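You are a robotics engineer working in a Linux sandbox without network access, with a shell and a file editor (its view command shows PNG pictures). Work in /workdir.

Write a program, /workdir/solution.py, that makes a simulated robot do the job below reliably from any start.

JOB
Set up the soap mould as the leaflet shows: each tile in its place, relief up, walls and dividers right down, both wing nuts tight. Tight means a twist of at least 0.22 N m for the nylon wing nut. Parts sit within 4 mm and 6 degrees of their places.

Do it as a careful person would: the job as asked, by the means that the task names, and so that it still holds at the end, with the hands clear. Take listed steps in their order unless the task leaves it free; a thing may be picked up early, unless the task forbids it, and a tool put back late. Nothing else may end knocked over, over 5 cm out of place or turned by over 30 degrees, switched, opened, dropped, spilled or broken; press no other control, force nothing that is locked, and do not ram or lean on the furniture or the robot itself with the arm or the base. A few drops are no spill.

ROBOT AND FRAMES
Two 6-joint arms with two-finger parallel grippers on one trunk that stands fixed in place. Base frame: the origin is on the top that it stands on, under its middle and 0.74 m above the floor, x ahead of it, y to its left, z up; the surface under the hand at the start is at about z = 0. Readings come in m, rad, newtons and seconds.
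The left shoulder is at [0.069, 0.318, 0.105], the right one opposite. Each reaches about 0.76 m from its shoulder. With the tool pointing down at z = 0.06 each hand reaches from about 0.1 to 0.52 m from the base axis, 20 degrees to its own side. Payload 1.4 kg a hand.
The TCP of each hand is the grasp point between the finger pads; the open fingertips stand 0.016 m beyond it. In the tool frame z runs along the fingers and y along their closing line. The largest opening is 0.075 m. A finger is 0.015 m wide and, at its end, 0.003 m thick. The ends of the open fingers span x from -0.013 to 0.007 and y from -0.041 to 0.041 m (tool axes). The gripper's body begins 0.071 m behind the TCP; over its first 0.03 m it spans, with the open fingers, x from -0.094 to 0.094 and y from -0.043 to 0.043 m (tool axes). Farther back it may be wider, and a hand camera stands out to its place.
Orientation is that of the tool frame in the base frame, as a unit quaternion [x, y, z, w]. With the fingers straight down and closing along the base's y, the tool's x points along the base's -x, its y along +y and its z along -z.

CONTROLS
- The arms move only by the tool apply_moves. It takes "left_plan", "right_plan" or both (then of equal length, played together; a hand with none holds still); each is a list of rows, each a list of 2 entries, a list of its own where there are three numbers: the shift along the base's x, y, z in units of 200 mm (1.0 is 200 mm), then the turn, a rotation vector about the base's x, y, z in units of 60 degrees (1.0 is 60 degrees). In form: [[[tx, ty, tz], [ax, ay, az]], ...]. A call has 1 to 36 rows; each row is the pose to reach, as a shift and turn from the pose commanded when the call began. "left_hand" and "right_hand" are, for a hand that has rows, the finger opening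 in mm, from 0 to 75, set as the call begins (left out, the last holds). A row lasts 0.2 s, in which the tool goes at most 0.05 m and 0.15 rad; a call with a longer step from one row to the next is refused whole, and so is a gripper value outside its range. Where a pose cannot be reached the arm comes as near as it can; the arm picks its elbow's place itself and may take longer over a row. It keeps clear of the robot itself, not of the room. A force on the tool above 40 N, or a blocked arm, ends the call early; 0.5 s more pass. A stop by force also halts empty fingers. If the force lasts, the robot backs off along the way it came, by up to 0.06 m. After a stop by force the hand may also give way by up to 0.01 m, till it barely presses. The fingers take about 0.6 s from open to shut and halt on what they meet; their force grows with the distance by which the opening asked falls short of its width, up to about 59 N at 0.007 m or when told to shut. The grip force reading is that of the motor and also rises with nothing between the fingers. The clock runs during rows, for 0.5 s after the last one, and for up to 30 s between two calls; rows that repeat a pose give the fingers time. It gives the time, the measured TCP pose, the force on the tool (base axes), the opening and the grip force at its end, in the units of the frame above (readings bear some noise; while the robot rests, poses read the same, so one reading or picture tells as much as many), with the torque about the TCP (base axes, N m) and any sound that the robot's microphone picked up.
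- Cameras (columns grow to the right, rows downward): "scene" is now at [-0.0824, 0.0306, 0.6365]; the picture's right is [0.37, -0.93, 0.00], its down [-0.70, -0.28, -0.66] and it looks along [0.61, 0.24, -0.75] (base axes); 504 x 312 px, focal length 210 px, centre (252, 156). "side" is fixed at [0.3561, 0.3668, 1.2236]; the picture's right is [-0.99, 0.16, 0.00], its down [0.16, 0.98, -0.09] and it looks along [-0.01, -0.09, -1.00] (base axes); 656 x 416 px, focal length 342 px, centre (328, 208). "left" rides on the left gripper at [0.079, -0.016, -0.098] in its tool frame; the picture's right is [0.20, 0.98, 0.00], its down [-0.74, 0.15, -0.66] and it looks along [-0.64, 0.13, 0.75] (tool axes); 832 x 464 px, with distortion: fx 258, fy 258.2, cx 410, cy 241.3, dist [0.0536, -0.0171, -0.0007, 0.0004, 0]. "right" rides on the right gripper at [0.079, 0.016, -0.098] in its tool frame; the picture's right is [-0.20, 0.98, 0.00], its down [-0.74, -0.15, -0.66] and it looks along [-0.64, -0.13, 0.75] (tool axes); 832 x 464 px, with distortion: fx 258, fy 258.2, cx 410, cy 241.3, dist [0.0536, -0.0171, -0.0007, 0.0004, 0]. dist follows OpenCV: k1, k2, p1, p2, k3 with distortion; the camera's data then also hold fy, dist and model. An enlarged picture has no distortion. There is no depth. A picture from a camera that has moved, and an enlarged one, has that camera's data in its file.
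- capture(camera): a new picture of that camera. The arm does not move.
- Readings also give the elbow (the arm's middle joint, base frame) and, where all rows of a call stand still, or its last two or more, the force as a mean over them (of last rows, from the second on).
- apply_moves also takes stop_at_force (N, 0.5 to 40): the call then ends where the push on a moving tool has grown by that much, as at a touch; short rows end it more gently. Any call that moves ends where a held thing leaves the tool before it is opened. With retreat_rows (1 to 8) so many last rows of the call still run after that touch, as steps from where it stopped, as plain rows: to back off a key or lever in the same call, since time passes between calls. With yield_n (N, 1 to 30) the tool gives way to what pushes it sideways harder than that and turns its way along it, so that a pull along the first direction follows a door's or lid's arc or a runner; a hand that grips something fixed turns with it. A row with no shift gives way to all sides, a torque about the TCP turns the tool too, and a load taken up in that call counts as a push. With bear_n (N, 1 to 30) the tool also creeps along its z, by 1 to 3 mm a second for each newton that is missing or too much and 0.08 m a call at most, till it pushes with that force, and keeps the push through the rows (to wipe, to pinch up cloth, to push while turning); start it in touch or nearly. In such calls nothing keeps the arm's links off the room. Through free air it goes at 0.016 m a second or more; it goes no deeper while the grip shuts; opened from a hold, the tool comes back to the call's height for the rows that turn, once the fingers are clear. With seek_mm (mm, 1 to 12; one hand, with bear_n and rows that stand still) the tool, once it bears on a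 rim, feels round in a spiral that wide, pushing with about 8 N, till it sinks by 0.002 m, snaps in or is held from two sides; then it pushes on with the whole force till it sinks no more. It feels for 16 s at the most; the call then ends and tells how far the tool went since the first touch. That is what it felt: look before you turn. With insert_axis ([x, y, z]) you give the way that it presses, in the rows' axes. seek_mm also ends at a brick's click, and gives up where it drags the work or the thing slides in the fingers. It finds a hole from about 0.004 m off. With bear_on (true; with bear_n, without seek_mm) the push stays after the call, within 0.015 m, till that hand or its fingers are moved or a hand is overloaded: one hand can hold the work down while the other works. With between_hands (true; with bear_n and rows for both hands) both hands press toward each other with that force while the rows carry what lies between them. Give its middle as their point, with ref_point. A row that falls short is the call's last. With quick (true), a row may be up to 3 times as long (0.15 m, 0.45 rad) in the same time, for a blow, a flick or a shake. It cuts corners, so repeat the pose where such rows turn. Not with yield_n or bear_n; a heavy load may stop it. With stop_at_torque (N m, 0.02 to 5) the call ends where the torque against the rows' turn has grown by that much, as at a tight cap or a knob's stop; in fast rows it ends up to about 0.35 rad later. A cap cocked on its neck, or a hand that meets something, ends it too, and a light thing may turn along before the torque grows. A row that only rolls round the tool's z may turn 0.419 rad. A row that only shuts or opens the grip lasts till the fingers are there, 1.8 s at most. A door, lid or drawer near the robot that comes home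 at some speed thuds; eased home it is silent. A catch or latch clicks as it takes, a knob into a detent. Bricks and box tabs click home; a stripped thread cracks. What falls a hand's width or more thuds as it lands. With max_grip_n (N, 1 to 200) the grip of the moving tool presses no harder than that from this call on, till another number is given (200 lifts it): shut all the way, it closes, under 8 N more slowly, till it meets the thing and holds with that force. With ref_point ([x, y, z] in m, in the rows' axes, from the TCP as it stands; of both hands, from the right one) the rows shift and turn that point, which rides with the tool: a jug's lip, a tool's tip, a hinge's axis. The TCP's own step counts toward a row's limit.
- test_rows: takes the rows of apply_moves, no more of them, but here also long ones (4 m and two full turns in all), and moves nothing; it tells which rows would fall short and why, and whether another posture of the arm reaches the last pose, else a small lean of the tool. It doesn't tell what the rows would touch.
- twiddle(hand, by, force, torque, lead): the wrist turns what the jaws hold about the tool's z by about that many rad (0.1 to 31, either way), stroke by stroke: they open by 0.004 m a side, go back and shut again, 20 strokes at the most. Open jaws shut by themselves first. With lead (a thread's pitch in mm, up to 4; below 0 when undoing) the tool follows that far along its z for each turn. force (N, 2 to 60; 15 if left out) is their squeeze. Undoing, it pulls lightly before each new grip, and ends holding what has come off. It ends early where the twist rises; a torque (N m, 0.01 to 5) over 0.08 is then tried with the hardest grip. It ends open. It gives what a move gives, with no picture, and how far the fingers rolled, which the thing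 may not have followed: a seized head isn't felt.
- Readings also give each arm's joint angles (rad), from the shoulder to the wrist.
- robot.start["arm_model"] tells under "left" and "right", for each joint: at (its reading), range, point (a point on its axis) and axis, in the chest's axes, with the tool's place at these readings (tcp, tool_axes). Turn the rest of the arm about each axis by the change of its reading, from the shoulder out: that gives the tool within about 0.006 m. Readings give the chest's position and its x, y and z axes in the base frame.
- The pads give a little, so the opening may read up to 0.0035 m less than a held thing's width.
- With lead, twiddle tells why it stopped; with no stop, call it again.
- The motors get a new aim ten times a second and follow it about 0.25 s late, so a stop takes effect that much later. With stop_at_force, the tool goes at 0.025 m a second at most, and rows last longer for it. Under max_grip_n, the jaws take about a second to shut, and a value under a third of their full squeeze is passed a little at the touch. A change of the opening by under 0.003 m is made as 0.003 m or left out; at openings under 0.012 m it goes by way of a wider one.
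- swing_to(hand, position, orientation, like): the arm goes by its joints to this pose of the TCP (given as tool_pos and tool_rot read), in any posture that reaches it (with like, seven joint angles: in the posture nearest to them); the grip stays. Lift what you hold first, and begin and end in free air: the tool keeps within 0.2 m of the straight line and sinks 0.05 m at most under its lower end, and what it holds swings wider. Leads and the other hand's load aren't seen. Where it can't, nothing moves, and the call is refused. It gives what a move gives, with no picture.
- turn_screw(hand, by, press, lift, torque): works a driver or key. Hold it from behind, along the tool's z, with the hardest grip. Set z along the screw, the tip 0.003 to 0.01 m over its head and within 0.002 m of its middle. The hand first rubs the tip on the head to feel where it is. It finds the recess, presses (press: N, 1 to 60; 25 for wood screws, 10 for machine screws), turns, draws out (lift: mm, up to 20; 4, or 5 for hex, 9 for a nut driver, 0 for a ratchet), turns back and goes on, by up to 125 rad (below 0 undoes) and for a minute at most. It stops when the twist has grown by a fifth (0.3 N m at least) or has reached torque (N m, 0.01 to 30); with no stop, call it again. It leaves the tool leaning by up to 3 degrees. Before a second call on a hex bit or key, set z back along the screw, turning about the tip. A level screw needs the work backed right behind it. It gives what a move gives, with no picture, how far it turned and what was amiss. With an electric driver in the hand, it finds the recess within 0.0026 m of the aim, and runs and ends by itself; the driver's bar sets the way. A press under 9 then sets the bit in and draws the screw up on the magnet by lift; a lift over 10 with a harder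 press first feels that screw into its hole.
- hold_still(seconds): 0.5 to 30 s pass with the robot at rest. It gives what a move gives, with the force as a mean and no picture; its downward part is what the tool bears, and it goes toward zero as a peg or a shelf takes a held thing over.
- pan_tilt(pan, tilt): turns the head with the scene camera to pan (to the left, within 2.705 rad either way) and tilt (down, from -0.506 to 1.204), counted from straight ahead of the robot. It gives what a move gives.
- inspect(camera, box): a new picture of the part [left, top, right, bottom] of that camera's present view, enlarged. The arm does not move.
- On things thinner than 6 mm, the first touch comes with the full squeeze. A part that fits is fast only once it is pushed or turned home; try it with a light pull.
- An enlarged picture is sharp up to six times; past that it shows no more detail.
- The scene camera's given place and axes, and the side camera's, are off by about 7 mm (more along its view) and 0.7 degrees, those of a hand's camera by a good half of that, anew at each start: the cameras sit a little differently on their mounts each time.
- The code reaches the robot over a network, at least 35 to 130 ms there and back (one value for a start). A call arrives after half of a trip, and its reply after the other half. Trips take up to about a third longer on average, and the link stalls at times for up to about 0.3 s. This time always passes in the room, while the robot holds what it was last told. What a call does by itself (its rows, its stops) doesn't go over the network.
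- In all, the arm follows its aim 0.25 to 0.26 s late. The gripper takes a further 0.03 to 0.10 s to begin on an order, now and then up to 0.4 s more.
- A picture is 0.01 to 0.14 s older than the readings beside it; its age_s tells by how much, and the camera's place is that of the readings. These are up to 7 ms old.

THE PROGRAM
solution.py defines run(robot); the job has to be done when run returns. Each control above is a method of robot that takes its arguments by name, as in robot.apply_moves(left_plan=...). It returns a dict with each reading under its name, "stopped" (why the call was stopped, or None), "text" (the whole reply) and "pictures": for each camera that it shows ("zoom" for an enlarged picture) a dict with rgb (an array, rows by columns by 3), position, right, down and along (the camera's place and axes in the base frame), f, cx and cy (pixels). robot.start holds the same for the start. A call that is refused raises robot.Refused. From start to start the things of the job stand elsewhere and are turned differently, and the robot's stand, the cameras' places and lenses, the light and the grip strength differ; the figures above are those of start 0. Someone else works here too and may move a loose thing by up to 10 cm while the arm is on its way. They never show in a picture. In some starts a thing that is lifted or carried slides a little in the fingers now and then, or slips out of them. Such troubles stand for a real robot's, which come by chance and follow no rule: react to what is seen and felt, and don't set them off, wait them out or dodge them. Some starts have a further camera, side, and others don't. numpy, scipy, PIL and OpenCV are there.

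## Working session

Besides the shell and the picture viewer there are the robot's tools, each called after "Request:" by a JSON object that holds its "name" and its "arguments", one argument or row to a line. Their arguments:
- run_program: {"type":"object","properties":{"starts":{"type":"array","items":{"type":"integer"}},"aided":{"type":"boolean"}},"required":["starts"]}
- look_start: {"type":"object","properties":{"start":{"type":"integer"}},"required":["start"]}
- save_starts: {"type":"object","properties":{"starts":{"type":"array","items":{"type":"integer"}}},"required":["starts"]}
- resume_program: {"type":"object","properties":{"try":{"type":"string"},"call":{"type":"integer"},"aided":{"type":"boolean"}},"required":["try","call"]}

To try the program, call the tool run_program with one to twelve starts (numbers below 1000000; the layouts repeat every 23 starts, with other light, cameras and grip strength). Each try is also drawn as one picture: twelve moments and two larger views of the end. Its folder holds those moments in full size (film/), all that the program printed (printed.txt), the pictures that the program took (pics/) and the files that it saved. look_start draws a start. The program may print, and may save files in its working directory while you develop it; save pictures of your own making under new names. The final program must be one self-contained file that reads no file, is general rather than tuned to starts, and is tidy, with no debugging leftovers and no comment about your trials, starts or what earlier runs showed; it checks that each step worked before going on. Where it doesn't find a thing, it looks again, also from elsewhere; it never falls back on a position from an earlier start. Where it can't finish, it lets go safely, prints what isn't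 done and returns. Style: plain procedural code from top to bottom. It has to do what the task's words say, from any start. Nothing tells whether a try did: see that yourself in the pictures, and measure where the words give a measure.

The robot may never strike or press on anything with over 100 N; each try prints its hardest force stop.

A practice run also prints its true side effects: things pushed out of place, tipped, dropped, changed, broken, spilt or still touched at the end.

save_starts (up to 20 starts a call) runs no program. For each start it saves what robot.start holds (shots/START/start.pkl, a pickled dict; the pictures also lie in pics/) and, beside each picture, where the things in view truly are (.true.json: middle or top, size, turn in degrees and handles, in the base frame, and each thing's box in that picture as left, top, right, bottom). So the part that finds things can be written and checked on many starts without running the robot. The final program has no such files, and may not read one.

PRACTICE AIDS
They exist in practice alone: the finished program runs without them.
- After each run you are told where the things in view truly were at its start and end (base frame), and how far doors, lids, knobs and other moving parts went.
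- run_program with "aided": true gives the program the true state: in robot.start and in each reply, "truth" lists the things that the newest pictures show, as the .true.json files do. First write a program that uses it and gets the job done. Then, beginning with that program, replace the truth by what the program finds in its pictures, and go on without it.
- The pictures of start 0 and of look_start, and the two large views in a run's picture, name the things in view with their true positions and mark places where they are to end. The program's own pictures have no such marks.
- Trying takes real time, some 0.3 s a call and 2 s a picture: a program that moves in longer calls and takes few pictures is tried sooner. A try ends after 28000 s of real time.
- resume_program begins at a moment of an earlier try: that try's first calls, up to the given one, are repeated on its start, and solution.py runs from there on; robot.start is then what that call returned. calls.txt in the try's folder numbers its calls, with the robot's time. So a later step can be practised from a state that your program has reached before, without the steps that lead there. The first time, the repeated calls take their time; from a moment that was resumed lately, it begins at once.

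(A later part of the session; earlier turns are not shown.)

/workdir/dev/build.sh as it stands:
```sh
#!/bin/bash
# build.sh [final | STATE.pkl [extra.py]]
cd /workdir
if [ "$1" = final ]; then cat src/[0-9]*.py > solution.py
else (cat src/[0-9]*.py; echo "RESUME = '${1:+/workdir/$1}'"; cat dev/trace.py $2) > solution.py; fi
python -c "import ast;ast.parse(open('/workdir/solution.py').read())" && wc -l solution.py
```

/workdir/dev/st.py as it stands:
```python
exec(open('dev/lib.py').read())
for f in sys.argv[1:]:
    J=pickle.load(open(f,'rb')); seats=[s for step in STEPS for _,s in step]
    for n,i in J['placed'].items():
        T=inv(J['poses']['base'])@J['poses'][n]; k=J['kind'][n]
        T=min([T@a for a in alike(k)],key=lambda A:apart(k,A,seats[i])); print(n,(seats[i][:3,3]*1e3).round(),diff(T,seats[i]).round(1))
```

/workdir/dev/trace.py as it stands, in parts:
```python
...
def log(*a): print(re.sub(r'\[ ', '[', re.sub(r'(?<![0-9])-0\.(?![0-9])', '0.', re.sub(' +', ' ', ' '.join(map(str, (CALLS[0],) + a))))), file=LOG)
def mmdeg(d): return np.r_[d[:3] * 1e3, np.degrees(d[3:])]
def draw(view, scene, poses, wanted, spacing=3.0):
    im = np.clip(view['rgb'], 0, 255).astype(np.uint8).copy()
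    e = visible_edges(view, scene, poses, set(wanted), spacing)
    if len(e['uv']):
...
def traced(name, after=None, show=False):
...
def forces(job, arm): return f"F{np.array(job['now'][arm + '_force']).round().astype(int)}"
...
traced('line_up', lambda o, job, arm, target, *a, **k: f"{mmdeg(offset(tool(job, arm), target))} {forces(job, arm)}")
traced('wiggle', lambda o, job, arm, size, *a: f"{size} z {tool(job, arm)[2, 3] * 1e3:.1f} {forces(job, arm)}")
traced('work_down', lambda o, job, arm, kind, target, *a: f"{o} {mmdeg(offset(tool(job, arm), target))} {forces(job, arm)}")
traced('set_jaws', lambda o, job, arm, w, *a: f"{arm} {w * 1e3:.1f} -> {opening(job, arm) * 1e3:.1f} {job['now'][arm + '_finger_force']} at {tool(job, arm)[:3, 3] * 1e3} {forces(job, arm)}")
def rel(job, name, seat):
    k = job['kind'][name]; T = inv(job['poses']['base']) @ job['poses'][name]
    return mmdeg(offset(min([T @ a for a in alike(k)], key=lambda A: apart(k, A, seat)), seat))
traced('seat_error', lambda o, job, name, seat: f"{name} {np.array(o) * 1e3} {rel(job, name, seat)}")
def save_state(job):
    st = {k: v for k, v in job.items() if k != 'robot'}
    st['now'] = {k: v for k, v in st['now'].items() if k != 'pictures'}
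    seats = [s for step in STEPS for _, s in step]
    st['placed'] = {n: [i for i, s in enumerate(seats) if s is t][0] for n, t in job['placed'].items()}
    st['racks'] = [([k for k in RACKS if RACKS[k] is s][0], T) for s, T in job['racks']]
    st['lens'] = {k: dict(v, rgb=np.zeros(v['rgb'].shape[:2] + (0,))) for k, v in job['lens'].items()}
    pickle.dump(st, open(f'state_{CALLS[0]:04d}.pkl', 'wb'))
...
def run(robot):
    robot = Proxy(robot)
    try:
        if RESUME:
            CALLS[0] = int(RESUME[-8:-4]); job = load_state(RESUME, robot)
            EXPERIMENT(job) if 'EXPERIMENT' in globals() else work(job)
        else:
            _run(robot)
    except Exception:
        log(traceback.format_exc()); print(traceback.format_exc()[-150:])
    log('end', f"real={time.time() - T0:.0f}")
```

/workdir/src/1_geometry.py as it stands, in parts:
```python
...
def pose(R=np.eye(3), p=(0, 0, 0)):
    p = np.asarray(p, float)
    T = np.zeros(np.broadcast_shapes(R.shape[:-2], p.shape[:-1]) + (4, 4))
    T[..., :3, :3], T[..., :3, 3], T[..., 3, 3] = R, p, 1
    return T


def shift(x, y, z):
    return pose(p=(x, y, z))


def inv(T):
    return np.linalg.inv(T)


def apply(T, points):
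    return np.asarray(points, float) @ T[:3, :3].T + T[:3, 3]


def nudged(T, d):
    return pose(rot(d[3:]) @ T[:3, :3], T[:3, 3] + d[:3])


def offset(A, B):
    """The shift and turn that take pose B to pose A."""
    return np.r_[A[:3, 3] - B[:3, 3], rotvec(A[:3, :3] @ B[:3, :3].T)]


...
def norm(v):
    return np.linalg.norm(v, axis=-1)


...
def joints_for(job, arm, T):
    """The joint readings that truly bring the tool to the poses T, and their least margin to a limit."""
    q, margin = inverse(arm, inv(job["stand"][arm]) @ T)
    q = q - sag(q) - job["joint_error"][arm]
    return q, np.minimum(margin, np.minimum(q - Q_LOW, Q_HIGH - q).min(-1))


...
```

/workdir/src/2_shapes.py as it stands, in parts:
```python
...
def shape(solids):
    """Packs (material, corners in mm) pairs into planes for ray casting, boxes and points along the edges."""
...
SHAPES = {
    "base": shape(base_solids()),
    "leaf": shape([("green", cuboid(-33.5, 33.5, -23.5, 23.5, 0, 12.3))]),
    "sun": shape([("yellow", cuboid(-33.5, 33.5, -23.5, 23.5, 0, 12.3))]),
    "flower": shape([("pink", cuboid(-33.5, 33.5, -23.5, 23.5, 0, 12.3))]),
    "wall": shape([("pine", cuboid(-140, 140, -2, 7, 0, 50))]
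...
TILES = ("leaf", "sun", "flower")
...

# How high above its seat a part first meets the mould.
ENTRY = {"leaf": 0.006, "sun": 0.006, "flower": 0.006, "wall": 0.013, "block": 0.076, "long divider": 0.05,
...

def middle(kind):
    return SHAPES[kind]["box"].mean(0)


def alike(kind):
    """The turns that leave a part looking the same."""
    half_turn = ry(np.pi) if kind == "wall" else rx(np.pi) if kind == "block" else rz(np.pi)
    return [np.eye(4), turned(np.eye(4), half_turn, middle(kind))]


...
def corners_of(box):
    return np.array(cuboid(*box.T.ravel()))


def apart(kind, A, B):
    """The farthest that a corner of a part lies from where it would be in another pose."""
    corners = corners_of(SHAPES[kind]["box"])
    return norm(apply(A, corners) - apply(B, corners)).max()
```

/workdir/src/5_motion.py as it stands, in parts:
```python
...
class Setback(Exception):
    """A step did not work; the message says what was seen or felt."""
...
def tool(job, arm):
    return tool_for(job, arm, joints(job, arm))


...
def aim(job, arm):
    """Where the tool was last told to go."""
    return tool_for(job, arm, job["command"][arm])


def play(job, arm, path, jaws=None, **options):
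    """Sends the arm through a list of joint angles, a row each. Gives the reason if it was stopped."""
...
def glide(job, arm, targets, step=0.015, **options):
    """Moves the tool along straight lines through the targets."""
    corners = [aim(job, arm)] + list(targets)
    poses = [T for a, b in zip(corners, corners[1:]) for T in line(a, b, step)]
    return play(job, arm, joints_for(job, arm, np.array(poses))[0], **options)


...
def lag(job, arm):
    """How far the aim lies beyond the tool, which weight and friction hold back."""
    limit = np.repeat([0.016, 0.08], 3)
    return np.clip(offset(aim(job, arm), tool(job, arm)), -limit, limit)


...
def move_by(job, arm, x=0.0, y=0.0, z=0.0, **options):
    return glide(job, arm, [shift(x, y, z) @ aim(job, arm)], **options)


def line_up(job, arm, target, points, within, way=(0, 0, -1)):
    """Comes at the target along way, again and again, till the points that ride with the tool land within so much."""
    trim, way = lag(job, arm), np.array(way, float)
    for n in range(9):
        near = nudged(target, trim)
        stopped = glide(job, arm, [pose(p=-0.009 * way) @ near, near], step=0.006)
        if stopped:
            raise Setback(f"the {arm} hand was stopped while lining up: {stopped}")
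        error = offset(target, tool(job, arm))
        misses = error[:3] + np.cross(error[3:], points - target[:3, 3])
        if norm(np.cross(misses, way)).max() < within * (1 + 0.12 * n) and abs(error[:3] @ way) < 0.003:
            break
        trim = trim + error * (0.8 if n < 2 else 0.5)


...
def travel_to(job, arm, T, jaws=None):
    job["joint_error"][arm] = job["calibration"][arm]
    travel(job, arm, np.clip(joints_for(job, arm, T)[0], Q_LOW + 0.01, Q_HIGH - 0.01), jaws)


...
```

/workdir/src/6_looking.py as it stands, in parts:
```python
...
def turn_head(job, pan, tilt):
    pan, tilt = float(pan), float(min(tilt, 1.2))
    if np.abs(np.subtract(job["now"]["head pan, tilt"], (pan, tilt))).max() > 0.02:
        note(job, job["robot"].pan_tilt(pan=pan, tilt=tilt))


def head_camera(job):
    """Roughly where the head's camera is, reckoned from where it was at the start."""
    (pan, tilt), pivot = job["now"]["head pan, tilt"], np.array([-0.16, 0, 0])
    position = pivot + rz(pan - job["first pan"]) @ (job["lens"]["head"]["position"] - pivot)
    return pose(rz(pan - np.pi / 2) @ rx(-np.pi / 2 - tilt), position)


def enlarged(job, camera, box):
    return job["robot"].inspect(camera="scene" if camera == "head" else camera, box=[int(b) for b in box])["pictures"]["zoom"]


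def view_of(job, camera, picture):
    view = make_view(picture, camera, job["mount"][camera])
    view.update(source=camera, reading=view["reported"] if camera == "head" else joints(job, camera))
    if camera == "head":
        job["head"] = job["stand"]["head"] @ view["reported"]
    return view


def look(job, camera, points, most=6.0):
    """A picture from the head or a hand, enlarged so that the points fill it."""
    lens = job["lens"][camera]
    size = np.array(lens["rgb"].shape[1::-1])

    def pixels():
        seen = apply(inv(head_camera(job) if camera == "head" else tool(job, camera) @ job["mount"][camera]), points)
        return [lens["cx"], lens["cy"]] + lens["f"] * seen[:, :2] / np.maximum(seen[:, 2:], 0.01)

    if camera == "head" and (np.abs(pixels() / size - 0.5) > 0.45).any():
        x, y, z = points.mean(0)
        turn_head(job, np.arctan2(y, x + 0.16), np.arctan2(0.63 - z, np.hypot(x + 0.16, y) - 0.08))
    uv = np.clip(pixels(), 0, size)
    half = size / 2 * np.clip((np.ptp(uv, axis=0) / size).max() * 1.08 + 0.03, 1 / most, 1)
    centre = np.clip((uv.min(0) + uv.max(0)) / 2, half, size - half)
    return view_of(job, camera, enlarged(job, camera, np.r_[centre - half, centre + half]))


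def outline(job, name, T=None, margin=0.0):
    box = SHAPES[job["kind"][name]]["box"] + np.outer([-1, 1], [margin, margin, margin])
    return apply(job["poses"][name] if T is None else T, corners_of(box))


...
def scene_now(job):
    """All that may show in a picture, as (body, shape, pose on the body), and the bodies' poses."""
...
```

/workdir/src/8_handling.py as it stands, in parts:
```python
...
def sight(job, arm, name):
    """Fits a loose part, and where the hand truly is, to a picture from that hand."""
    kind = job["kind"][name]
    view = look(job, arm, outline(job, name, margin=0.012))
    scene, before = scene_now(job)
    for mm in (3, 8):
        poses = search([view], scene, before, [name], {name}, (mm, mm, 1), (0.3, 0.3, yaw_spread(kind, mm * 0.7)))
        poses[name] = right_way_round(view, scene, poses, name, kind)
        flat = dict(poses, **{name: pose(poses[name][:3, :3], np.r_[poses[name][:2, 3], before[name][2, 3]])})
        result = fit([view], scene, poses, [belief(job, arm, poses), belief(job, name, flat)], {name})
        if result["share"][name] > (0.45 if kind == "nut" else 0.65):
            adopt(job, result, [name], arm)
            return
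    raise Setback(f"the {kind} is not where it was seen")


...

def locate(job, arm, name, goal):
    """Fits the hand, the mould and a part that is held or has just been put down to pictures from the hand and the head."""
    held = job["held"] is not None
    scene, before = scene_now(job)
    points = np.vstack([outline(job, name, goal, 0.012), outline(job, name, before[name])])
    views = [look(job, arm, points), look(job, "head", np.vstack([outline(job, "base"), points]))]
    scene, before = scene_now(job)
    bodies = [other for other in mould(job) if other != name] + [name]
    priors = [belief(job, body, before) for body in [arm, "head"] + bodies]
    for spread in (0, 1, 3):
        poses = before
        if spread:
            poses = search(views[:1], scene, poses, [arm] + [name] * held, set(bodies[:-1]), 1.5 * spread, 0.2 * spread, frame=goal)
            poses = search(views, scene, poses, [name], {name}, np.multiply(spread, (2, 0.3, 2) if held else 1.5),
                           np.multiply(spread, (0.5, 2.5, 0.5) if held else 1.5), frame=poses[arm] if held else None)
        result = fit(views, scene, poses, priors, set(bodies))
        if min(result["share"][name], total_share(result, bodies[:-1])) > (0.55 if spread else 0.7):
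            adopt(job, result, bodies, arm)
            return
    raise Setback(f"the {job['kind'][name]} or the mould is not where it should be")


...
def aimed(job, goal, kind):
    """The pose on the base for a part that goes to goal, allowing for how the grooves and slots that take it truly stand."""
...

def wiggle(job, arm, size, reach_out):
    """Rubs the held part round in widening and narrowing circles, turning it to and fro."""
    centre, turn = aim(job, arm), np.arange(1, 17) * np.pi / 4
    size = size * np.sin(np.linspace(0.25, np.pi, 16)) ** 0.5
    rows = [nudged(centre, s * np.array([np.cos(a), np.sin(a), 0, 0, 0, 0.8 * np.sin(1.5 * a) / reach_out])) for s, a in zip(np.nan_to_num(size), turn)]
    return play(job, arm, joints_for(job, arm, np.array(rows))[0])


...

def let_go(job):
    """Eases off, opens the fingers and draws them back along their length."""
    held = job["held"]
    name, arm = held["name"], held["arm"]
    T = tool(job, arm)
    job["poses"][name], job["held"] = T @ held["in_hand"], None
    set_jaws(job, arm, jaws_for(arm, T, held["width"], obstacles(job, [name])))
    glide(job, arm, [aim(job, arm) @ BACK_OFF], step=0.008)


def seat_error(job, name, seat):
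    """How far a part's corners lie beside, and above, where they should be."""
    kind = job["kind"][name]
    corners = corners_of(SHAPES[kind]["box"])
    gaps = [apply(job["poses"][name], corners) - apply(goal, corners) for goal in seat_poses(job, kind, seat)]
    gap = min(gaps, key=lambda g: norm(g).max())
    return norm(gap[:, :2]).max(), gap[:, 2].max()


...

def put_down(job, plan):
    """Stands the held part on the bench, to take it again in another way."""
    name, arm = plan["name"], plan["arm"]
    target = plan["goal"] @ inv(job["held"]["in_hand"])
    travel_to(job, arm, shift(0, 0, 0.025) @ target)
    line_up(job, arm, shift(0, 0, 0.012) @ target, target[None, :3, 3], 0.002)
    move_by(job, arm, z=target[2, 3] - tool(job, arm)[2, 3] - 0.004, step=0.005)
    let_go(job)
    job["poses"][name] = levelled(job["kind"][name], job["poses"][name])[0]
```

```bash
cd /workdir && cat runs/014_start25/trace.txt | cut -c1-230 | head -80; ls runs/014_start25; cat dev/lib.py
```

```text
191 ==== next_move t=342 real=132
191 plan_move wall 1 left g123 seat 1 cost 1.1 hops 1
194 fit sight x1 left 0.89/207 [0. 0. 0.5 0.1 0.1 0. ] | wall 1 0.94/207 [0.4 -0.1 0. 0. 0. 0. ]
196 line_up [1.2 -0.3 0.6 0. 0. 0.2] F[0 -1 0]
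198 set_jaws left 0.0 -> 13.7 49.6 at [355.7 206.8 38.7] F[2 0 2]
202 fit locate x2 left 0.86/1456 [0.7 0.1 -0.4 -0.1 0. -0.2] | wall 1 0.69/199 [-1.5 0.1 0.5 0.1 -0.9 0.4]
202 seat_error wall 1 [4.5 34.7] [-2.5 -1.9 31.5 0.1 1.3 -0.7]
205 line_up [0.1 0.3 -0.9 0.2 0.1 0. ] F[1 -1 0]
207 work_down True [1.1 -1.3 -0.9 -0.3 -0.4 0. ] F[-1 1 2]
209 fit locate x1 left 0.83/1440 [0.5 0. 0.7 0.1 0. -0.1] | wall 1 0.86/144 [-0.3 -0.1 -1.2 -0.1 -0.9 0.1]
209 seat_error wall 1 [2.4 4. ] [-2.1 0.6 1. 0. 1.2 -0.2]
213 wiggle 0.002 z 60.9 F[0 1 5]
214 wiggle 0.0035 z 60.8 F[2 -1 7]
214 work_down False [-2. -0.3 4.7 -0.6 0. -0.1] F[2 -1 7]
216 fit locate x1 left 0.86/1394 [-0.2 0.1 -1. -0.2 -0.1 0.2] | wall 1 0.88/143 [1.2 0. 1.1 0. 1.8 -0.1]
216 seat_error wall 1 [3.8 5.8] [3.1 1.6 2.6 0.7 -1.3 0.3]
220 wiggle 0.002 z 59.8 F[2 -1 6]
221 wiggle 0.0035 z 59.8 F[-2 2 4]
221 work_down False [-1.6 -0.3 2.6 -1. 0.2 0.3] F[-2 2 4]
223 fit locate x1 left 0.86/1428 [0. 0. -0.3 -0.1 0.1 0.1] | wall 1 0.89/141 [0.7 0. -0.1 0.1 1.3 0. ]
223 seat_error wall 1 [3. 5.8] [1.9 1.6 2.5 1.2 -1.3 0.3]
227 wiggle 0.002 z 59.2 F[1 1 5]
228 wiggle 0.0035 z 59.4 F[-1 1 4]
228 work_down False [-1.9 -0.5 2.4 -0.8 0.4 0.2] F[-1 1 4]
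230 fit locate x1 left 0.84/1413 [-0.3 0. -0.2 -0.1 -0.1 -0.1] | wall 1 0.88/143 [0.5 0.1 -0.2 -0.2 1.2 0. ]
230 seat_error wall 1 [3.2 5.4] [2.4 1.9 2.4 0.8 -1.2 0.1]
234 wiggle 0.002 z 59.0 F[1 0 5]
235 wiggle 0.0035 z 58.9 F[1 0 5]
235 work_down False [-1.3 -1.3 2.1 -0.8 0.3 0.1] F[1 0 5]
237 fit locate x1 left 0.84/1395 [0.2 0. 0.4 0.1 0. -0.1] | wall 1 0.89/145 [0.4 -0.1 -0.5 0.1 0.7 0.1]
237 seat_error wall 1 [2.3 5.2] [1. 1.9 3. 0.8 -0.9 0. ]
241 wiggle 0.002 z 59.2 F[0 0 6]
242 wiggle 0.0035 z 59.2 F[1 1 5]
242 work_down False [-1.5 -0.4 3. -0.6 0.3 0.2] F[1 1 5]
244 fit locate x1 left 0.85/1399 [0. 0.1 0.1 0.1 0. 0. ] | wall 1 0.88/148 [0.4 0.2 -0.1 -0.3 0.8 0.1]
244 seat_error wall 1 [2.4 5.5] [1.7 1.2 3.2 0.4 -0.9 0.2]
248 wiggle 0.002 z 59.2 F[-1 1 6]
249 wiggle 0.0035 z 59.1 F[0 1 5]
249 work_down False [-1.3 -0.3 3. -0.4 0.2 0.2] F[0 1 5]
251 fit locate x1 left 0.85/1418 [-0.1 -0.1 0.2 0. 0. 0. ] | wall 1 0.89/147 [0.7 0. 0. 0. 1.1 0. ]
251 seat_error wall 1 [2.7 6. ] [2. 1.3 3.1 0.5 -1.1 0.2]
255 wiggle 0.002 z 59.2 F[0 2 4]
256 wiggle 0.0035 z 59.1 F[-1 3 5]
256 work_down False [-2.2 -0.1 2.9 -0.8 0.3 0.1] F[-1 3 5]
256 Traceback (most recent call last):
 File "solution.py", line 1684, in work
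 next_move(job, seats)
 ~~~~~~~~~^^^^^^^^^^^^
 File "solution.py", line 1784, in next_move
 return _next_move(job, seats)
 File "solution.py", line 1660, in next_move
 put_in(job, plan, seats[plan["seat"]][1])
 ~~~~~~^^^^^^^^^^^^^^^^^^^^^^^^^^^^^^^^^^^
 File "solution.py", line 1591, in put_in
 target, trim = work_in(job, arm, name, inv(job["poses"]["base"]) @ plan["goal"], seat)
 ~~~~~~~^^^^^^^^^^^^^^^^^^^^^^^^^^^^^^^^^^^^^^^^^^^^^^^^^^^^^^^^^^^^^^^^
 File "solution.py", line 1580, in work_in
 raise Setback(f"the {kind} does not go in")
<run_path>.Setback: the wall does not go in

During handling of the above exception, another exception occurred:

Traceback (most recent call last):
 File "solution.py", line 1792, in run
 EXPERIMENT(job) if 'EXPERIMENT' in globals() else work(job)
 ~~~~^^^^^
 File "solution.py", line 1687, in work
 recover(job)
 ~~~~~~~^^^^^
 File "solution.py", line 1665, in recover
 raise Setback("stop")
<run_path>.Setback: stop

256 end real=232
calls.txt
film
film.png
fit_0194_sight.jpg
fit_0202_locate.jpg
fit_0209_locate.jpg
fit_0216_locate.jpg
fit_0223_locate.jpg
fit_0230_locate.jpg
fit_0237_locate.jpg
fit_0244_locate.jpg
fit_0251_locate.jpg
pics
printed.txt
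solution.py
state_0191.pkl
trace.txt
import pickle,time,json,sys,glob,os
from PIL import Image
for f in sorted(glob.glob('/workdir/src/[0-9]*.py')): exec(compile(open(f).read(),f,'exec'))
np.set_printoptions(precision=2,suppress=True,linewidth=200)
NAME={'mould base':'base','side wall':'wall','end block':'block','long divider':'long divider','short divider':'short divider','clamp cleat':'cleat','sun tile':'sun','leaf tile':'leaf','flower tile':'flower'}
LAY=json.load(open('/workdir/dev/layouts.json'))
def truth_of(s): return [(NAME[t['name']],pose(rz(np.radians(t['yaw'])),t['centre'][:2]+[t['foot_top_z'][0]])) for t in LAY[str(s%23)]]
def sheet(ims,cols,out='/workdir/dev/a.png',scale=1):
    h=max(i.shape[0] for i in ims);w=max(i.shape[1] for i in ims)
    M=np.zeros((h*((len(ims)+cols-1)//cols),w*cols,3),np.uint8)
    for k,i in enumerate(ims): M[(k//cols)*h:,(k%cols)*w:][:i.shape[0],:i.shape[1]]=i
    Image.fromarray(cv2.resize(M,None,fx=scale,fy=scale,interpolation=cv2.INTER_AREA)).save(out)
def diff(A,B): d=offset(A,B); return np.r_[d[:3]*1e3,np.degrees(d[3:])]
def stitched(q): return dict(q[0],rgb=np.vstack([np.hstack([q[0]['rgb'],q[1]['rgb']]),np.hstack([q[2]['rgb'],q[3]['rgb']])]))
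```

View /workdir/runs/014_start25/fit_0251_locate.jpg

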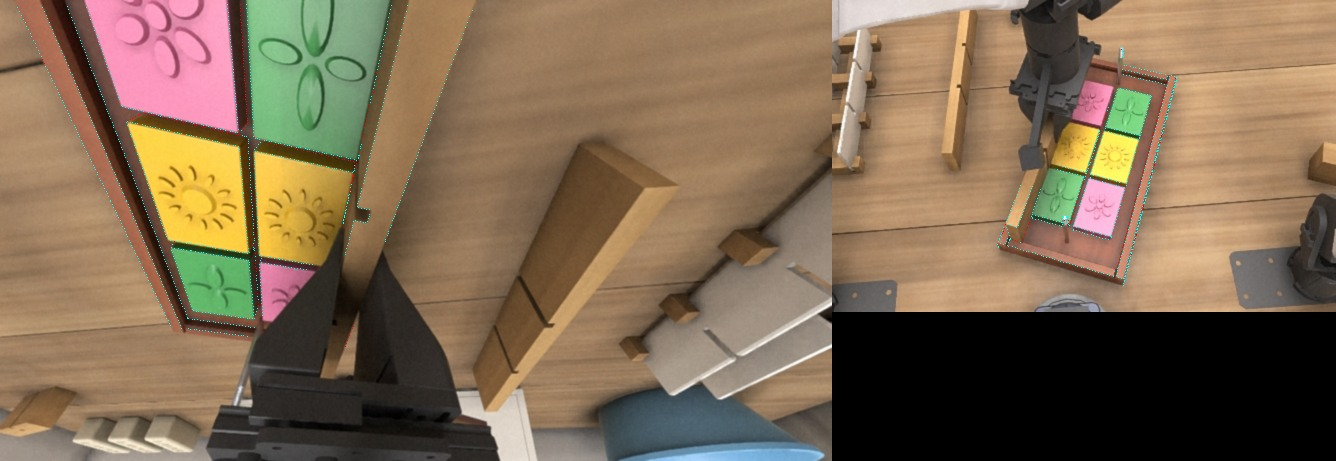

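```bash
cd /workdir && python dev/st.py runs/014_start25/state_0191.pkl; cat runs/014_start25/printed.txt; ls runs/014_start25/film runs/014_start25/pics | head -60; python -c "
import json
L=json.load(open('dev/layouts.json'))
for t in L['2']: print(t)
"
```

```text
sun 1 [  0. -26.  18.] [-0.  -0.5 -1.2 -0.   0.2  0. ]
flower 1 [73. 26. 18.] [-0.2 -0.  -0.8  0.2 -0.2  0.1]
flower 2 [-73. -26.  18.] [-0.2 -0.3 -0.8  0.1  0.4  0. ]
leaf 1 [ 73. -26.  18.] [-0.6  0.  -1.1  0.2 -0.2  0.2]
sun 2 [ 0. 26. 18.] [ 0.5  0.3 -0.6 -0.  -0.1  0. ]
leaf 2 [-73.  26.  18.] [ 0.4  0.4 -0.4  0.   0.2  0. ]
the wall does not go in
, line 1687, in work
    recover(job)
    ~~~~~~~^^^^^
  File "solution.py", line 1665, in recover
    raise Setback("stop")
<run_path>.Setback: stop

runs/014_start25/film:
00_0s.png
01_22s.png
02_56s.png
03_77s.png
04_105s.png
05_124s.png
06_170s.png
07_203s.png
08_265s.png
09_312s.png
10_386s.png
11_449s.png

runs/014_start25/pics:
224_zoom.json
224_zoom.png
228_zoom.json
228_zoom.png
235_zoom.json
235_zoom.png
236_zoom.json
236_zoom.png
243_zoom.json
243_zoom.png
244_zoom.json
244_zoom.png
250_zoom.json
250_zoom.png
251_zoom.json
251_zoom.png
258_zoom.json
258_zoom.png
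259_zoom.json
259_zoom.png
265_zoom.json
265_zoom.png
266_zoom.json
266_zoom.png
273_zoom.json
273_zoom.png
274_zoom.json
274_zoom.png
280_zoom.json
280_zoom.png
281_zoom.json
281_zoom.png
288_zoom.json
288_zoom.png
289_zoom.json
289_zoom.png
{'name': 'clamp cleat', 'centre': [0.171, 0.406, 0.012], 'size': [0.03, 0.156, 0.024], 'yaw': -59.0, 'tilt': 0, 'foot_top_z': [0.0, 0.024]}
{'name': 'clamp cleat', 'centre': [0.374, 0.416, 0.012], 'size': [0.03, 0.156, 0.024], 'yaw': -82.0, 'tilt': 0, 'foot_top_z': [0.0, 0.024], 'box': [509, 17, 674, 238]}
{'name': 'end block', 'centre': [0.18, -0.379, 0.025], 'size': [0.03, 0.102, 0.05], 'yaw': -21.0, 'tilt': 0, 'foot_top_z': [0.0, 0.05]}
{'name': 'end block', 'centre': [0.53, -0.533, 0.025], 'size': [0.03, 0.102, 0.05], 'yaw': 20.0, 'tilt': 0, 'foot_top_z': [0.0, 0.05]}
{'name': 'flower tile', 'centre': [0.346, -0.232, 0.007], 'size': [0.067, 0.047, 0.015], 'yaw': 176.0, 'tilt': 0, 'foot_top_z': [0.0, 0.015]}
{'name': 'flower tile', 'centre': [0.41, -0.413, 0.007], 'size': [0.067, 0.047, 0.015], 'yaw': -35.0, 'tilt': 0, 'foot_top_z': [0.0, 0.015]}
{'name': 'leaf tile', 'centre': [0.326, -0.542, 0.007], 'size': [0.067, 0.047, 0.015], 'yaw': -146.0, 'tilt': 0, 'foot_top_z': [0.0, 0.015]}
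{'name': 'leaf tile', 'centre': [0.476, -0.223, 0.007], 'size': [0.067, 0.047, 0.015], 'yaw': -1.0, 'tilt': 0, 'foot_top_z': [0.0, 0.015]}
{'name': 'long divider', 'centre': [0.356, 0.271, 0.03], 'size': [0.223, 0.004, 0.05], 'yaw': 0.0, 'tilt': 0, 'foot_top_z': [0.005, 0.055], 'box': [358, -26, 409, 241]}
{'name': 'mould base', 'centre': [0.234, -0.049, 0.047], 'size': [0.304, 0.156, 0.094], 'yaw': 159.0, 'tilt': 0, 'foot_top_z': [0.0, 0.094]}
{'name': 'short divider', 'centre': [0.286, 0.319, 0.03], 'size': [0.111, 0.004, 0.05], 'yaw': 0.0, 'tilt': 0, 'foot_top_z': [0.005, 0.055], 'box': [462, -27, 524, 89]}
{'name': 'short divider', 'centre': [0.426, 0.319, 0.03], 'size': [0.111, 0.004, 0.05], 'yaw': 0.0, 'tilt': 0, 'foot_top_z': [0.005, 0.055], 'box': [412, 116, 461, 263]}
{'name': 'side wall', 'centre': [0.376, 0.128, 0.025], 'size': [0.28, 0.014, 0.05], 'yaw': -4.0, 'tilt': 0, 'foot_top_z': [0.0, 0.05], 'box': [57, -28, 219, 247]}
{'name': 'side wall', 'centre': [0.365, 0.202, 0.025], 'size': [0.28, 0.014, 0.05], 'yaw': -11.0, 'tilt': 0, 'foot_top_z': [0.0, 0.05], 'box': [235, -28, 314, 249]}
{'name': 'sun tile', 'centre': [0.51, -0.32, 0.007], 'size': [0.067, 0.047, 0.015], 'yaw': 21.0, 'tilt': 0, 'foot_top_z': [0.0, 0.015]}
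{'name': 'sun tile', 'centre': [0.244, -0.232, 0.007], 'size': [0.067, 0.047, 0.015], 'yaw': 173.0, 'tilt': 0, 'foot_top_z': [0.0, 0.015]}
```

```bash
cd /workdir && python - <<'EOF'
import re
p='src/6_looking.py'; s=open(p).read()
old=s[s.index('def look(job, camera, points, most=6.0):'):s.index('def outline(')]
new='''def pixels(job, camera, points):
    """Where points show in a camera's whole picture, as shares of its width and height."""
    lens = job["lens"][camera]
    seen = apply(inv(head_camera(job) if camera == "head" else tool(job, camera) @ job["mount"][camera]), points)
    return ([lens["cx"], lens["cy"]] + lens["f"] * seen[:, :2] / np.maximum(seen[:, 2:], 0.01)) / lens["rgb"].shape[1::-1]


def face(job, points):
    if (np.abs(pixels(job, "head", points) - 0.5) > 0.45).any():
        x, y, z = points.mean(0)
        turn_head(job, np.arctan2(y, x + 0.16), np.arctan2(0.63 - z, np.hypot(x + 0.16, y) - 0.08))


def look(job, camera, points):
    """A picture from the head or a hand, enlarged so that the points fill it."""
    uv, size = np.clip(pixels(job, camera, points), 0, 1), job["lens"][camera]["rgb"].shape[1::-1]
    half = np.clip(np.ptp(uv, axis=0).max() * 1.08 + 0.03, 1 / 6, 1) / 2
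    centre = np.clip((uv.min(0) + uv.max(0)) / 2, half, 1 - half)
    return view_of(job, camera, enlarged(job, camera, np.r_[(centre - half) * size, (centre + half) * size]))


'''
s=s.replace(old,new); open(p,'w').write(s)

p='src/2_shapes.py'; s=open(p).read()
old=s[s.index('# How high above its seat a part first meets'):s.index('def middle(kind)')]
new='''# The heights over its seat at which a part meets an edge of the mould and may catch.
CATCHES = {**dict.fromkeys(TILES, (0.006,)), "wall": (0.013, 0.008), "block": (0.076, 0.05, 0.013), "long divider": (0.05, 0.013),
           "short divider": (0.05, 0.025, 0.013), "cleat": (0.026, 0.01), "nut": (0.012,)}
ENTRY = {kind: heights[0] for kind, heights in CATCHES.items()}


'''
s=s.replace(old,new); open(p,'w').write(s)

p='src/8_handling.py'; s=open(p).read()
old=s[s.index('def locate('):s.index('    scene, before = scene_now(job)\n    bodies =')]
new='''def locate(job, arm, name, goal):
    """Fits the hand, the mould and a part that is held or has just been put down to pictures from the hand and the head."""
    held = job["held"] is not None
    scene, before = scene_now(job)
    points = np.vstack([outline(job, name, goal, 0.012), outline(job, name, before[name])])
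    face(job, np.vstack([outline(job, "base"), points]))
    along = (points - goal[:3, 3]) @ goal[:3, 0]
    groups = [points[along < 0], points[along > 0]] if np.ptp(along) > 0.2 else [points]
    views = [look(job, arm, points)] + [look(job, "head", group) for group in groups]
'''
s=s.replace(old,new)
old=s[s.index('def wiggle('):s.index('def let_go(')]
new='''def scrub(job, arm, kind, size):
    """Rubs the held part to and fro, along and across itself, while it bears lightly on what it has caught on."""
    centre, t = aim(job, arm), np.arange(1, 37) / 36
    axes, half = (centre @ job["held"]["in_hand"])[:3, :3], SHAPES[kind]["box"][1, :2]
    long, short = axes[:, half.argmax()], axes[:, half.argmin()]
    waves = size * np.minimum(4 * np.minimum(t, 1 - t), 1)[:, None] * np.sin(2 * np.pi * np.outer(t, (3, 4, 2.5)))
    rows = [nudged(centre, np.r_[a * long + b * short, 0, 0, 0.5 * c / max(half.max(), 0.08)]) for a, b, c in waves]
    play(job, arm, joints_for(job, arm, np.array(rows))[0])


def lower(job, arm, target, trim, press):
    """Lowers the tool to the target, aiming up to press below it where it hangs back. Gives how far above it ends."""
    beyond = 0.0
    for _ in range(3):
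        stopped = glide(job, arm, [nudged(shift(0, 0, -beyond) @ target, trim)], step=0.005, stop_at_force=20)
        above = tool(job, arm)[2, 3] - target[2, 3]
        if stopped or above < 0.001 or beyond == press:
            break
        beyond = min(beyond + above + 0.001, press)
    return above


'''
s=s.replace(old,new)
old=s[s.index('def seat_error('):s.index('def put_down(')]
new='''def misfit(kind, T, goal):
    """How far a part's corners lie beside, and above, where they would be at the goal."""
    corners = corners_of(SHAPES[kind]["box"])
    gap = min((apply(T, corners) - apply(goal @ turn, corners) for turn in alike(kind)), key=lambda g: norm(g).max())
    return norm(gap[:, :2]).max(), gap[:, 2].max()


def next_stop(kind, top):
    """The height at which to look whether the part has got past the next edge."""
    ahead = [height for height in CATCHES[kind] if top > height - 0.0045]
    return max(min(ahead[0], top) - 0.006, 0) if ahead and kind != "wall" else 0


def work_in(job, arm, name, on_base):
    """Brings the held part from over its seat right down into it. Gives the tool's pose there and its lag in free air."""
    kind, rng = job["kind"][name], np.random.default_rng(len(job["placed"]))
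    stop, misses = None, 0
    for _ in range(24):
        locate(job, arm, name, job["poses"]["base"] @ on_base)
        goal = aimed(job, job["poses"]["base"] @ on_base, kind)
        target, top = goal @ inv(job["held"]["in_hand"]), misfit(kind, job["poses"][name], goal)[1]
        caught = stop is not None and top > stop + 0.004
        if stop == 0 and not caught:
            return target, trim
        misses += caught
        if misses > 9:
            break
        if caught and misses % 2:
            scrub(job, arm, kind, 0.005)
            continue
        if caught or stop is None:
            over = shift(0, 0, min(top + 0.002, ENTRY[kind]) + 0.004)
            target = pose(p=np.r_[rng.normal(size=2) * 0.0006 * (misses > 2), 0]) @ target
            if caught:
                move_by(job, arm, z=tool(job, arm)[2, 3] - aim(job, arm)[2, 3] + 0.012 + max(lag_before[2], 0), step=0.006)
            feet = apply(over @ goal, corners_of(SHAPES[kind]["box"] * [1, 1, 0]) * (kind not in ("block", "cleat") or top < ENTRY[kind] - 0.004))
            line_up(job, arm, over @ target, feet, 0.0005 if "divider" in kind else 0.0008, trim=trim if caught else None)
            trim = lag_before = lag(job, arm)
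        stop = next_stop(kind, top)
        if lower(job, arm, shift(0, 0, stop - 0.002 * (stop == 0)) @ target, trim, 0.004) < 0.0038 and kind in TILES:
            return target, trim
    raise Setback(f"the {kind} does not go in")


def tap_outward(job, arm, target, trim, out):
    """Taps a wall down against the base's rim, to leave room for the end blocks."""
    moves = [(0.002, 0.008), (0.005, 0.008), (0.005, -0.003), (0.005, 0.008), (0.005, -0.005), (0.001, -0.005)]
    glide(job, arm, [nudged(pose(p=out * side + [0, 0, up]) @ target, trim) for side, up in moves], step=0.004)


def put_in(job, plan, seat):
    name, arm = plan["name"], plan["arm"]
    kind = job["kind"][name]
    travel_to(job, arm, shift(0, 0, ENTRY[kind] + 0.018) @ plan["goal"] @ inv(job["held"]["in_hand"]))
    target, trim = work_in(job, arm, name, inv(job["poses"]["base"]) @ plan["goal"])
    if kind == "wall":
        tap_outward(job, arm, target, trim, job["poses"]["base"][:3, :3] @ seat[:3, 1])
    glide(job, arm, [nudged(tool(job, arm), trim + [0, 0, 0.001, 0, 0, 0])])
    let_go(job)
    job["placed"][name] = seat
    locate(job, arm, name, job["poses"][name])
    beside, above = misfit(kind, job["poses"][name], job["poses"]["base"] @ seat)
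    if beside > 0.003 or above > 0.0025:
        del job["placed"][name]
        raise Setback(f"the {kind} sits {beside * 1000:.1f} mm beside and {above * 1000:.1f} mm above its place")


'''
s=s.replace(old,new); open(p,'w').write(s)

p='src/5_motion.py'; s=open(p).read()
s=s.replace('def line_up(job, arm, target, points, within, way=(0, 0, -1)):','def line_up(job, arm, target, points, within, way=(0, 0, -1), trim=None):')
s=s.replace('    trim, way = lag(job, arm), np.array(way, float)\n','    trim, way = lag(job, arm) if trim is None else trim, np.array(way, float)\n')
open(p,'w').write(s)

p='dev/trace.py'; s=open(p).read()
a=s.index("traced('wiggle'"); b=s.index("traced('set_jaws'")
s=s[:a]+'''traced('scrub', lambda o, job, arm, *a: f"z {tool(job, arm)[2, 3] * 1e3:.1f} {forces(job, arm)}")
traced('lower', lambda o, job, arm, target, *a: f"{mmdeg(offset(tool(job, arm), target))} z {tool(job, arm)[2, 3] * 1e3:.1f} {forces(job, arm)}")
traced('tap_outward', lambda o, job, arm, target, *a: f"{mmdeg(offset(tool(job, arm), target))} {forces(job, arm)}")
'''+s[b:]
a=s.index("def rel("); b=s.index("def save_state")
s=s[:a]+'''def rel(k, T, goal): return mmdeg(offset(min([inv(goal) @ T @ a for a in alike(k)], key=lambda A: apart(k, A, np.eye(4))), np.eye(4)))
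traced('misfit', lambda o, k, T, goal: f"{k} {np.array(o) * 1e3} {rel(k, T, goal)}")
'''+s[b:]
s=s.replace("log(traceback.format_exc()); print(traceback.format_exc()[-150:])","log(traceback.format_exc()[-500:]); print(traceback.format_exc()[-100:])")
open(p,'w').write(s)
EOF
dev/build.sh runs/013_start25/state_0191.pkl
```

```text
1808 solution.py
```

Request:
{"name": "resume_program", "arguments": {
  "try": "013_start25",
  "call": 191
}}

```text
start 25: the program ran to its end; ended at 967 s after 452 calls; force stops 0; side effects: mould spine is still touched; picture: runs/015_start25/film.png
truly, at the start (base frame, m): mould base middle [0.234, -0.049, 0.047], turned 159.0 degrees; flower tile middle [0.346, -0.232, 0.007], turned 176.0 degrees; sun tile middle [0.51, -0.32, 0.007], turned 21.0 degrees; leaf tile middle [0.326, -0.542, 0.007], turned -146.0 degrees; leaf tile middle [0.476, -0.223, 0.007], turned -1.0 degrees; sun tile middle [0.244, -0.232, 0.007], turned 173.0 degrees; flower tile middle [0.41, -0.413, 0.007], turned -35.0 degrees; long divider middle [0.356, 0.271, 0.03], turned 0.0 degrees; side wall middle [0.376, 0.128, 0.025], turned -4.0 degrees; end block middle [0.18, -0.379, 0.025], turned -21.0 degrees; short divider middle [0.286, 0.319, 0.03], turned 0.0 degrees; clamp cleat middle [0.171, 0.406, 0.012], turned -59.0 degrees; side wall middle [0.365, 0.202, 0.025], turned -11.0 degrees; end block middle [0.53, -0.533, 0.025], turned 20.0 degrees; short divider middle [0.426, 0.319, 0.03], turned 0.0 degrees; clamp cleat middle [0.374, 0.416, 0.012], turned -82.0 degrees
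truly, at the end (base frame, m): mould base middle [0.234, -0.041, 0.047], turned 155.0 degrees; flower tile middle [0.157, -0.035, 0.025], turned 155.0 degrees; sun tile middle [0.223, -0.066, 0.025], turned -25.0 degrees; leaf tile middle [0.179, 0.013, 0.025], turned -25.0 degrees; leaf tile middle [0.289, -0.096, 0.025], turned -25.0 degrees; flower tile middle [0.311, -0.047, 0.025], turned 155.0 degrees; long divider middle [0.134, 0.0, 0.093], turned -24.0 degrees; side wall middle [0.21, -0.095, 0.043], turned 155.0 degrees; end block middle [0.123, 0.009, 0.043], turned 156.0 degrees; short divider middle [0.286, 0.315, 0.03], turned 0.0 degrees; clamp cleat middle [0.171, 0.406, 0.012], turned -59.0 degrees; side wall middle [0.258, 0.012, 0.043], turned -24.0 degrees; end block middle [0.53, -0.533, 0.025], turned 20.0 degrees; short divider middle [0.426, 0.315, 0.03], turned 0.0 degrees; clamp cleat middle [0.374, 0.416, 0.012], turned -82.0 degrees; nylon wing nut middle [0.522, -0.05, 0.007], turned 56.0 degrees
the block is not where it was seen
the block is not where it was seen
the block is not where it was seen
the block is not where it was seen
the block is not where it was seen
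the block is not where it was seen
the block is not where it was seen
the block is not where it was seen
the block is not where it was seen
the block is not where it was seen
the block is not where it was seen
the long divider is not where it was seen
the long divider is not where it was seen
the long divider is not where it was seen
the long divider is not where it was seen
solution.py:1515: RankWarning: Polyfit may be poorly conditioned
  slope, across = np.polyfit(ends[:, 0], ends[:, 1], 1)
solution.py:1515: RankWarning: Polyfit may be poorly conditioned
  slope, across = np.polyfit(ends[:, 0], ends[:, 1], 1)
solution.py:1515: RankWarning: Polyfit may be poorly conditioned
  slope, across = np.polyfit(ends[:, 0], ends[:, 1], 1)
solution.py:1515: RankWarning: Polyfit may be poorly conditioned
  slope, across = np.polyfit(ends[:, 0], ends[:, 1], 1)
solution.py:1515: RankWarning: Polyfit may be poorly conditioned
  slope, across = np.polyfit(ends[:, 0], ends[:, 1], 1)
solution.py:1515: RankWarning: Polyfit may be poorly conditioned
  slope, across = np.polyfit(ends[:, 0], ends[:, 1], 1)
solution.py:1515: RankWarning: Polyfit may be poorly conditioned
  slope, across = np.polyfit(ends[:, 0], ends[:, 1], 1)
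solution.py:1515: RankWarning: Polyfit may be poorly conditioned
  slope, across = np.polyfit(ends[:, 0], ends[:, 1], 1)
solution.py:1515: RankWarning: Polyfit may be poorly conditioned
  slope, across = np.polyfit(ends[:, 0], ends[:, 1], 1)
solution.py:1515: RankWarning: Polyfit may be poorly conditioned
  slope, across = np.polyfit(ends[:, 0], ends[:, 1], 1)
solution.py:1515: RankWarning: Polyfit may be poorly conditioned
  slope, across = np.polyfit(ends[:, 0], ends[:, 1], 1)
the long divider does not go in
^^^^
  File "solution.py", line 1677, in recover
    raise Setback("stop")
<run_path>.Setback: stop
```

```bash
cd /workdir && grep -v '^ *File\|^ *[~^]' runs/015_start25/trace.txt | cut -c1-200 | head -90
```

```text
191 ==== next_move t=342 real=0
191 plan_move wall 1 left g123 seat 1 cost 1.1 hops 1
194 fit sight x1 left 0.89/207 [0. 0. 0.5 0.1 0.1 0. ] | wall 1 0.94/207 [0.4 -0.1 0. 0. 0. 0. ]
196 line_up [0.8 -0.5 -0.3 0.1 0.3 0.1] F[0 0 0]
198 set_jaws left 0.0 -> 13.7 49.6 at [356.3 206.9 39.2] F[1 0 2]
203 fit locate x1 left 0.86/1539 [0.5 0.2 -0.7 -0.1 -0.2 -0.1] | wall 1 0.72/250 [-0.9 0.3 1.2 -0.1 -0.3 0.2]
203 misfit wall [2.4 29.9] [1. 1.4 28.8 -0.1 -0.4 -0.4]
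206 line_up [-0.2 0.2 0.5 -0.2 -0.3 0.1] F[0 -1 -1]
207 lower [0.4 -0.6 0.9 0.1 -0.1 0. ] z 57.2 F[-1 1 2]
210 fit locate x1 left 0.85/1491 [0.6 -0.1 -0.4 0. 0. 0. ] | wall 1 0.88/177 [-0.3 0. -1. -0.3 -0.6 0.2]
210 misfit wall [1.8 1. ] [1.6 -0.2 -0.6 0.4 -0.6 -0.2]
211 tap_outward [1.2 0.1 -1.4 0. -0.4 -0.2] F[0 1 3]
213 set_jaws left 30.2 -> 30.7 0.0 at [247.5 10.1 56.1] F[-2 2 0]
217 fit locate x1 left 0.83/1694 [0.5 -0.1 0.1 -0.1 -0.1 0. ] | wall 1 0.90/223 [-0.4 0.3 0. 0.2 0.3 0.2]
217 misfit wall [1. -0.3] [0.7 0.5 -1.3 0. -0.4 -0.1]
217 ==== next_move t=373 real=21
217 plan_move wall 2 right g115 seat 0 cost 2.2 hops 1
221 fit sight x1 right 0.81/226 [0. 0. 1.3 0.1 -0.1 0. ] | wall 2 0.85/226 [0.1 0.3 0. 0. 0. 0. ]
225 line_up [-0.2 0.8 -1. -0.3 0.1 0.2] F[1 2 1]
229 set_jaws right 0.0 -> 13.7 49.9 at [349.1 132.7 39.2] F[0 2 -1]
235 fit locate x1 right 0.87/1417 [1.2 0.2 -1.1 -0.3 -0.2 0.1] | wall 2 0.75/211 [2.4 -0.1 -0.1 0. 0. 0.1]
235 misfit wall [2.5 33.5] [-1.3 -0.3 30.3 0.1 1.3 0.7]
240 line_up [0.3 -0.1 -0.7 0.2 0. 0.2] F[0 1 0]
241 lower [0.7 0.2 0.7 0.3 0. 0.2] z 55.6 F[-1 -1 0]
244 fit locate x1 right 0.87/1465 [0.6 0.1 -0.5 0.1 0. 0. ] | wall 2 0.78/200 [0. -0.1 -1. 0.2 -0.3 0. ]
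244 misfit wall [1.5 -0.4] [-0.7 -0.7 -0.7 -0.1 0.1 0.3]
245 tap_outward [0.8 -0.8 -1.1 0.6 -0.5 0.1] F[0 0 3]
247 set_jaws right 26.5 -> 26.6 0.1 at [226.8 -109.4 55.1] F[0 0 0]
251 fit locate x1 right 0.86/1642 [-0.1 0.1 -0.5 0.1 -0.1 0. ] | wall 2 0.97/198 [-0.1 -0.4 -0.3 0.7 0.3 -0.1]
251 misfit wall [1.4 -0.1] [-1.4 0.1 -1.2 0. 0.4 0. ]
251 ==== next_move t=429 real=53
251 plan_move block 1 right g511 seat 0 cost 2.5 hops 1
253 fit sight x1 right 0.91/207 [0. 0. -1. 0.1 0.1 0. ] | block 1 0.95/207 [0.1 0.2 0. 0. 0. 0. ]
254 line_up [0.1 0. -1.3 -0.1 0. 0. ] F[0 -2 2]
257 set_jaws right 0.0 -> 29.8 50.2 at [176.2 -378.3 40.2] F[2 1 2]
262 fit locate x1 right 0.85/1948 [0.5 0.9 -0.6 0.1 0. -0.3] | block 1 0.75/236 [1. 0.3 -2.7 0.7 -0.2 -0.2]
262 misfit block [1.9 94.7] [0.4 -1.3 94.2 -0.4 0.8 -0.4]
263 line_up [0. 0.2 1.4 -0.4 -0.3 0.2] F[-1 1 -1]
264 lower [0.2 0.3 -2.1 -0.3 -0.1 0.3] z 123.6 F[0 2 0]
266 fit locate x2 right 0.84/1949 [-0.5 0.3 -0.1 -0.1 -0.1 0.2] | block 1 0.65/244 [0. 0.2 -0.1 -0.2 0. 0. ]
266 misfit block [2.1 68.2] [1.5 0.8 67.8 0.4 0.1 0.7]
267 lower [-0.5 0. -1.1 -0.3 0. 0.4] z 98.5 F[1 3 1]
269 fit locate x1 right 0.86/1739 [-0.2 0. -0.1 0.1 0.1 0.1] | block 1 0.71/218 [0.4 0.1 0.7 -0.4 0.6 0.3]
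269 misfit block [1.4 42.9] [0.7 1.2 42.1 0.8 -0.4 0.2]
271 lower [-0.9 0.3 -0.8 0.3 0.4 0.2] z 62.5 F[-1 0 0]
273 fit locate x1 right 0.80/1623 [0. 0.2 0.7 -0.1 0.1 0.1] | block 1 0.74/180 [0. -0.1 0.3 0. 0. 0. ]
273 misfit block [0.9 6.9] [0.7 -0.3 6.7 0. -0.6 0.2]
275 lower [-0.5 0.3 3.6 0.3 0.4 0.5] z 58.1 F[1 2 6]
277 fit locate x1 right 0.84/1514 [0.1 -0.5 -0.1 0.1 -0.1 -0.2] | block 1 0.89/181 [-1.2 0.1 1.2 -0.7 -0.8 -0.3]
277 misfit block [1.8 1.4] [0.2 -1.5 0.3 -0.9 -1.1 0.6]
279 set_jaws right 44.4 -> 44.6 0.1 at [114.1 0.7 58.3] F[0 2 0]
282 fit locate x1 right 0.85/1760 [-0.2 0.4 -0.7 0. -0.1 0.1] | block 1 0.85/243 [0.4 -0.4 -0.3 -0.2 0.1 0. ]
282 misfit block [2.1 1.8] [0.5 -1.7 0.6 -1. -1.2 0.6]
282 ==== next_move t=465 real=89
282 plan_move block 2 right g969 seat None cost 3.9 hops 2
284 fit sight x2 right 0.58/175 [0. 0. 0.7 0.2 0. 0. ] | block 2 0.61/175 [-0.1 -0.2 0. -0.1 0. 0. ]
284 sight SETBACK the block is not where it was seen
295 spot block 2 0.84 [527.5 -527.3 0. ]
295 spot long divider 1 0.86 [345.9 275. 5. ]
295 spot short divider 1 0.92 [416.9 324.2 5. ]
295 spot short divider 2 0.89 [273.3 317.5 5. ]
295 spot cleat 1 0.87 [360.5 414.7 0. ]
295 spot cleat 2 0.82 [157.7 403.4 0. ]
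295 spot nut 1 0.73 [507. -36.7 6.8]
295 spot nut 2 0.68 [501.6 55.8 6.8]
295 ==== next_move t=482 real=105
295 plan_move block 2 right g969 seat None cost 3.9 hops 2
297 fit sight x2 right 0.59/172 [0. 0. 1.3 0.1 0. 0. ] | block 2 0.63/172 [0.2 -1. 0. 0. 0. 0.1]
297 sight SETBACK the block is not where it was seen
308 spot block 2 0.85 [527.5 -527.6 0. ]
308 spot long divider 1 0.85 [342.5 270.2 5. ]
308 spot short divider 1 0.93 [416.4 323.9 5. ]
308 spot short divider 2 0.89 [274.2 317.6 5. ]
308 spot cleat 1 0.88 [363.9 420.8 0. ]
308 spot cleat 2 0.83 [157.7 403.3 0. ]
308 spot nut 1 0.71 [503.3 60.4 6.8]
308 spot nut 2 0.55 [509.1 -35.9 6.8]
321 spot nut 2 0.72 [505.7 -43.7 6.8]
321 ==== next_move t=520 real=130
321 plan_move block 2 right g969 seat None cost 3.9 hops 2
323 fit sight x2 right 0.53/193 [0. 0. 0.9 0.2 0.1 0. ] | block 2 0.56/193 [0.2 -0.8 0. 0. 0. 0.1]
323 sight SETBACK the block is not where it was seen
334 spot block 2 0.84 [527.3 -527.5 0. ]
334 spot long divider 1 0.86 [346. 275. 5.]
334 spot short divider 1 0.90 [416.9 324. 5. ]
334 spot short divider 2 0.90 [273.6 317.7 5. ]
334 spot cleat 1 0.85 [360.4 414.7 0. ]
334 spot cleat 2 0.83 [157.3 403.3 0. ]
334 spot nut 1 0.69 [501.3 56.1 6.8]
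334 spot nut 2 0.70 [507.2 -36.9 6.8]
```

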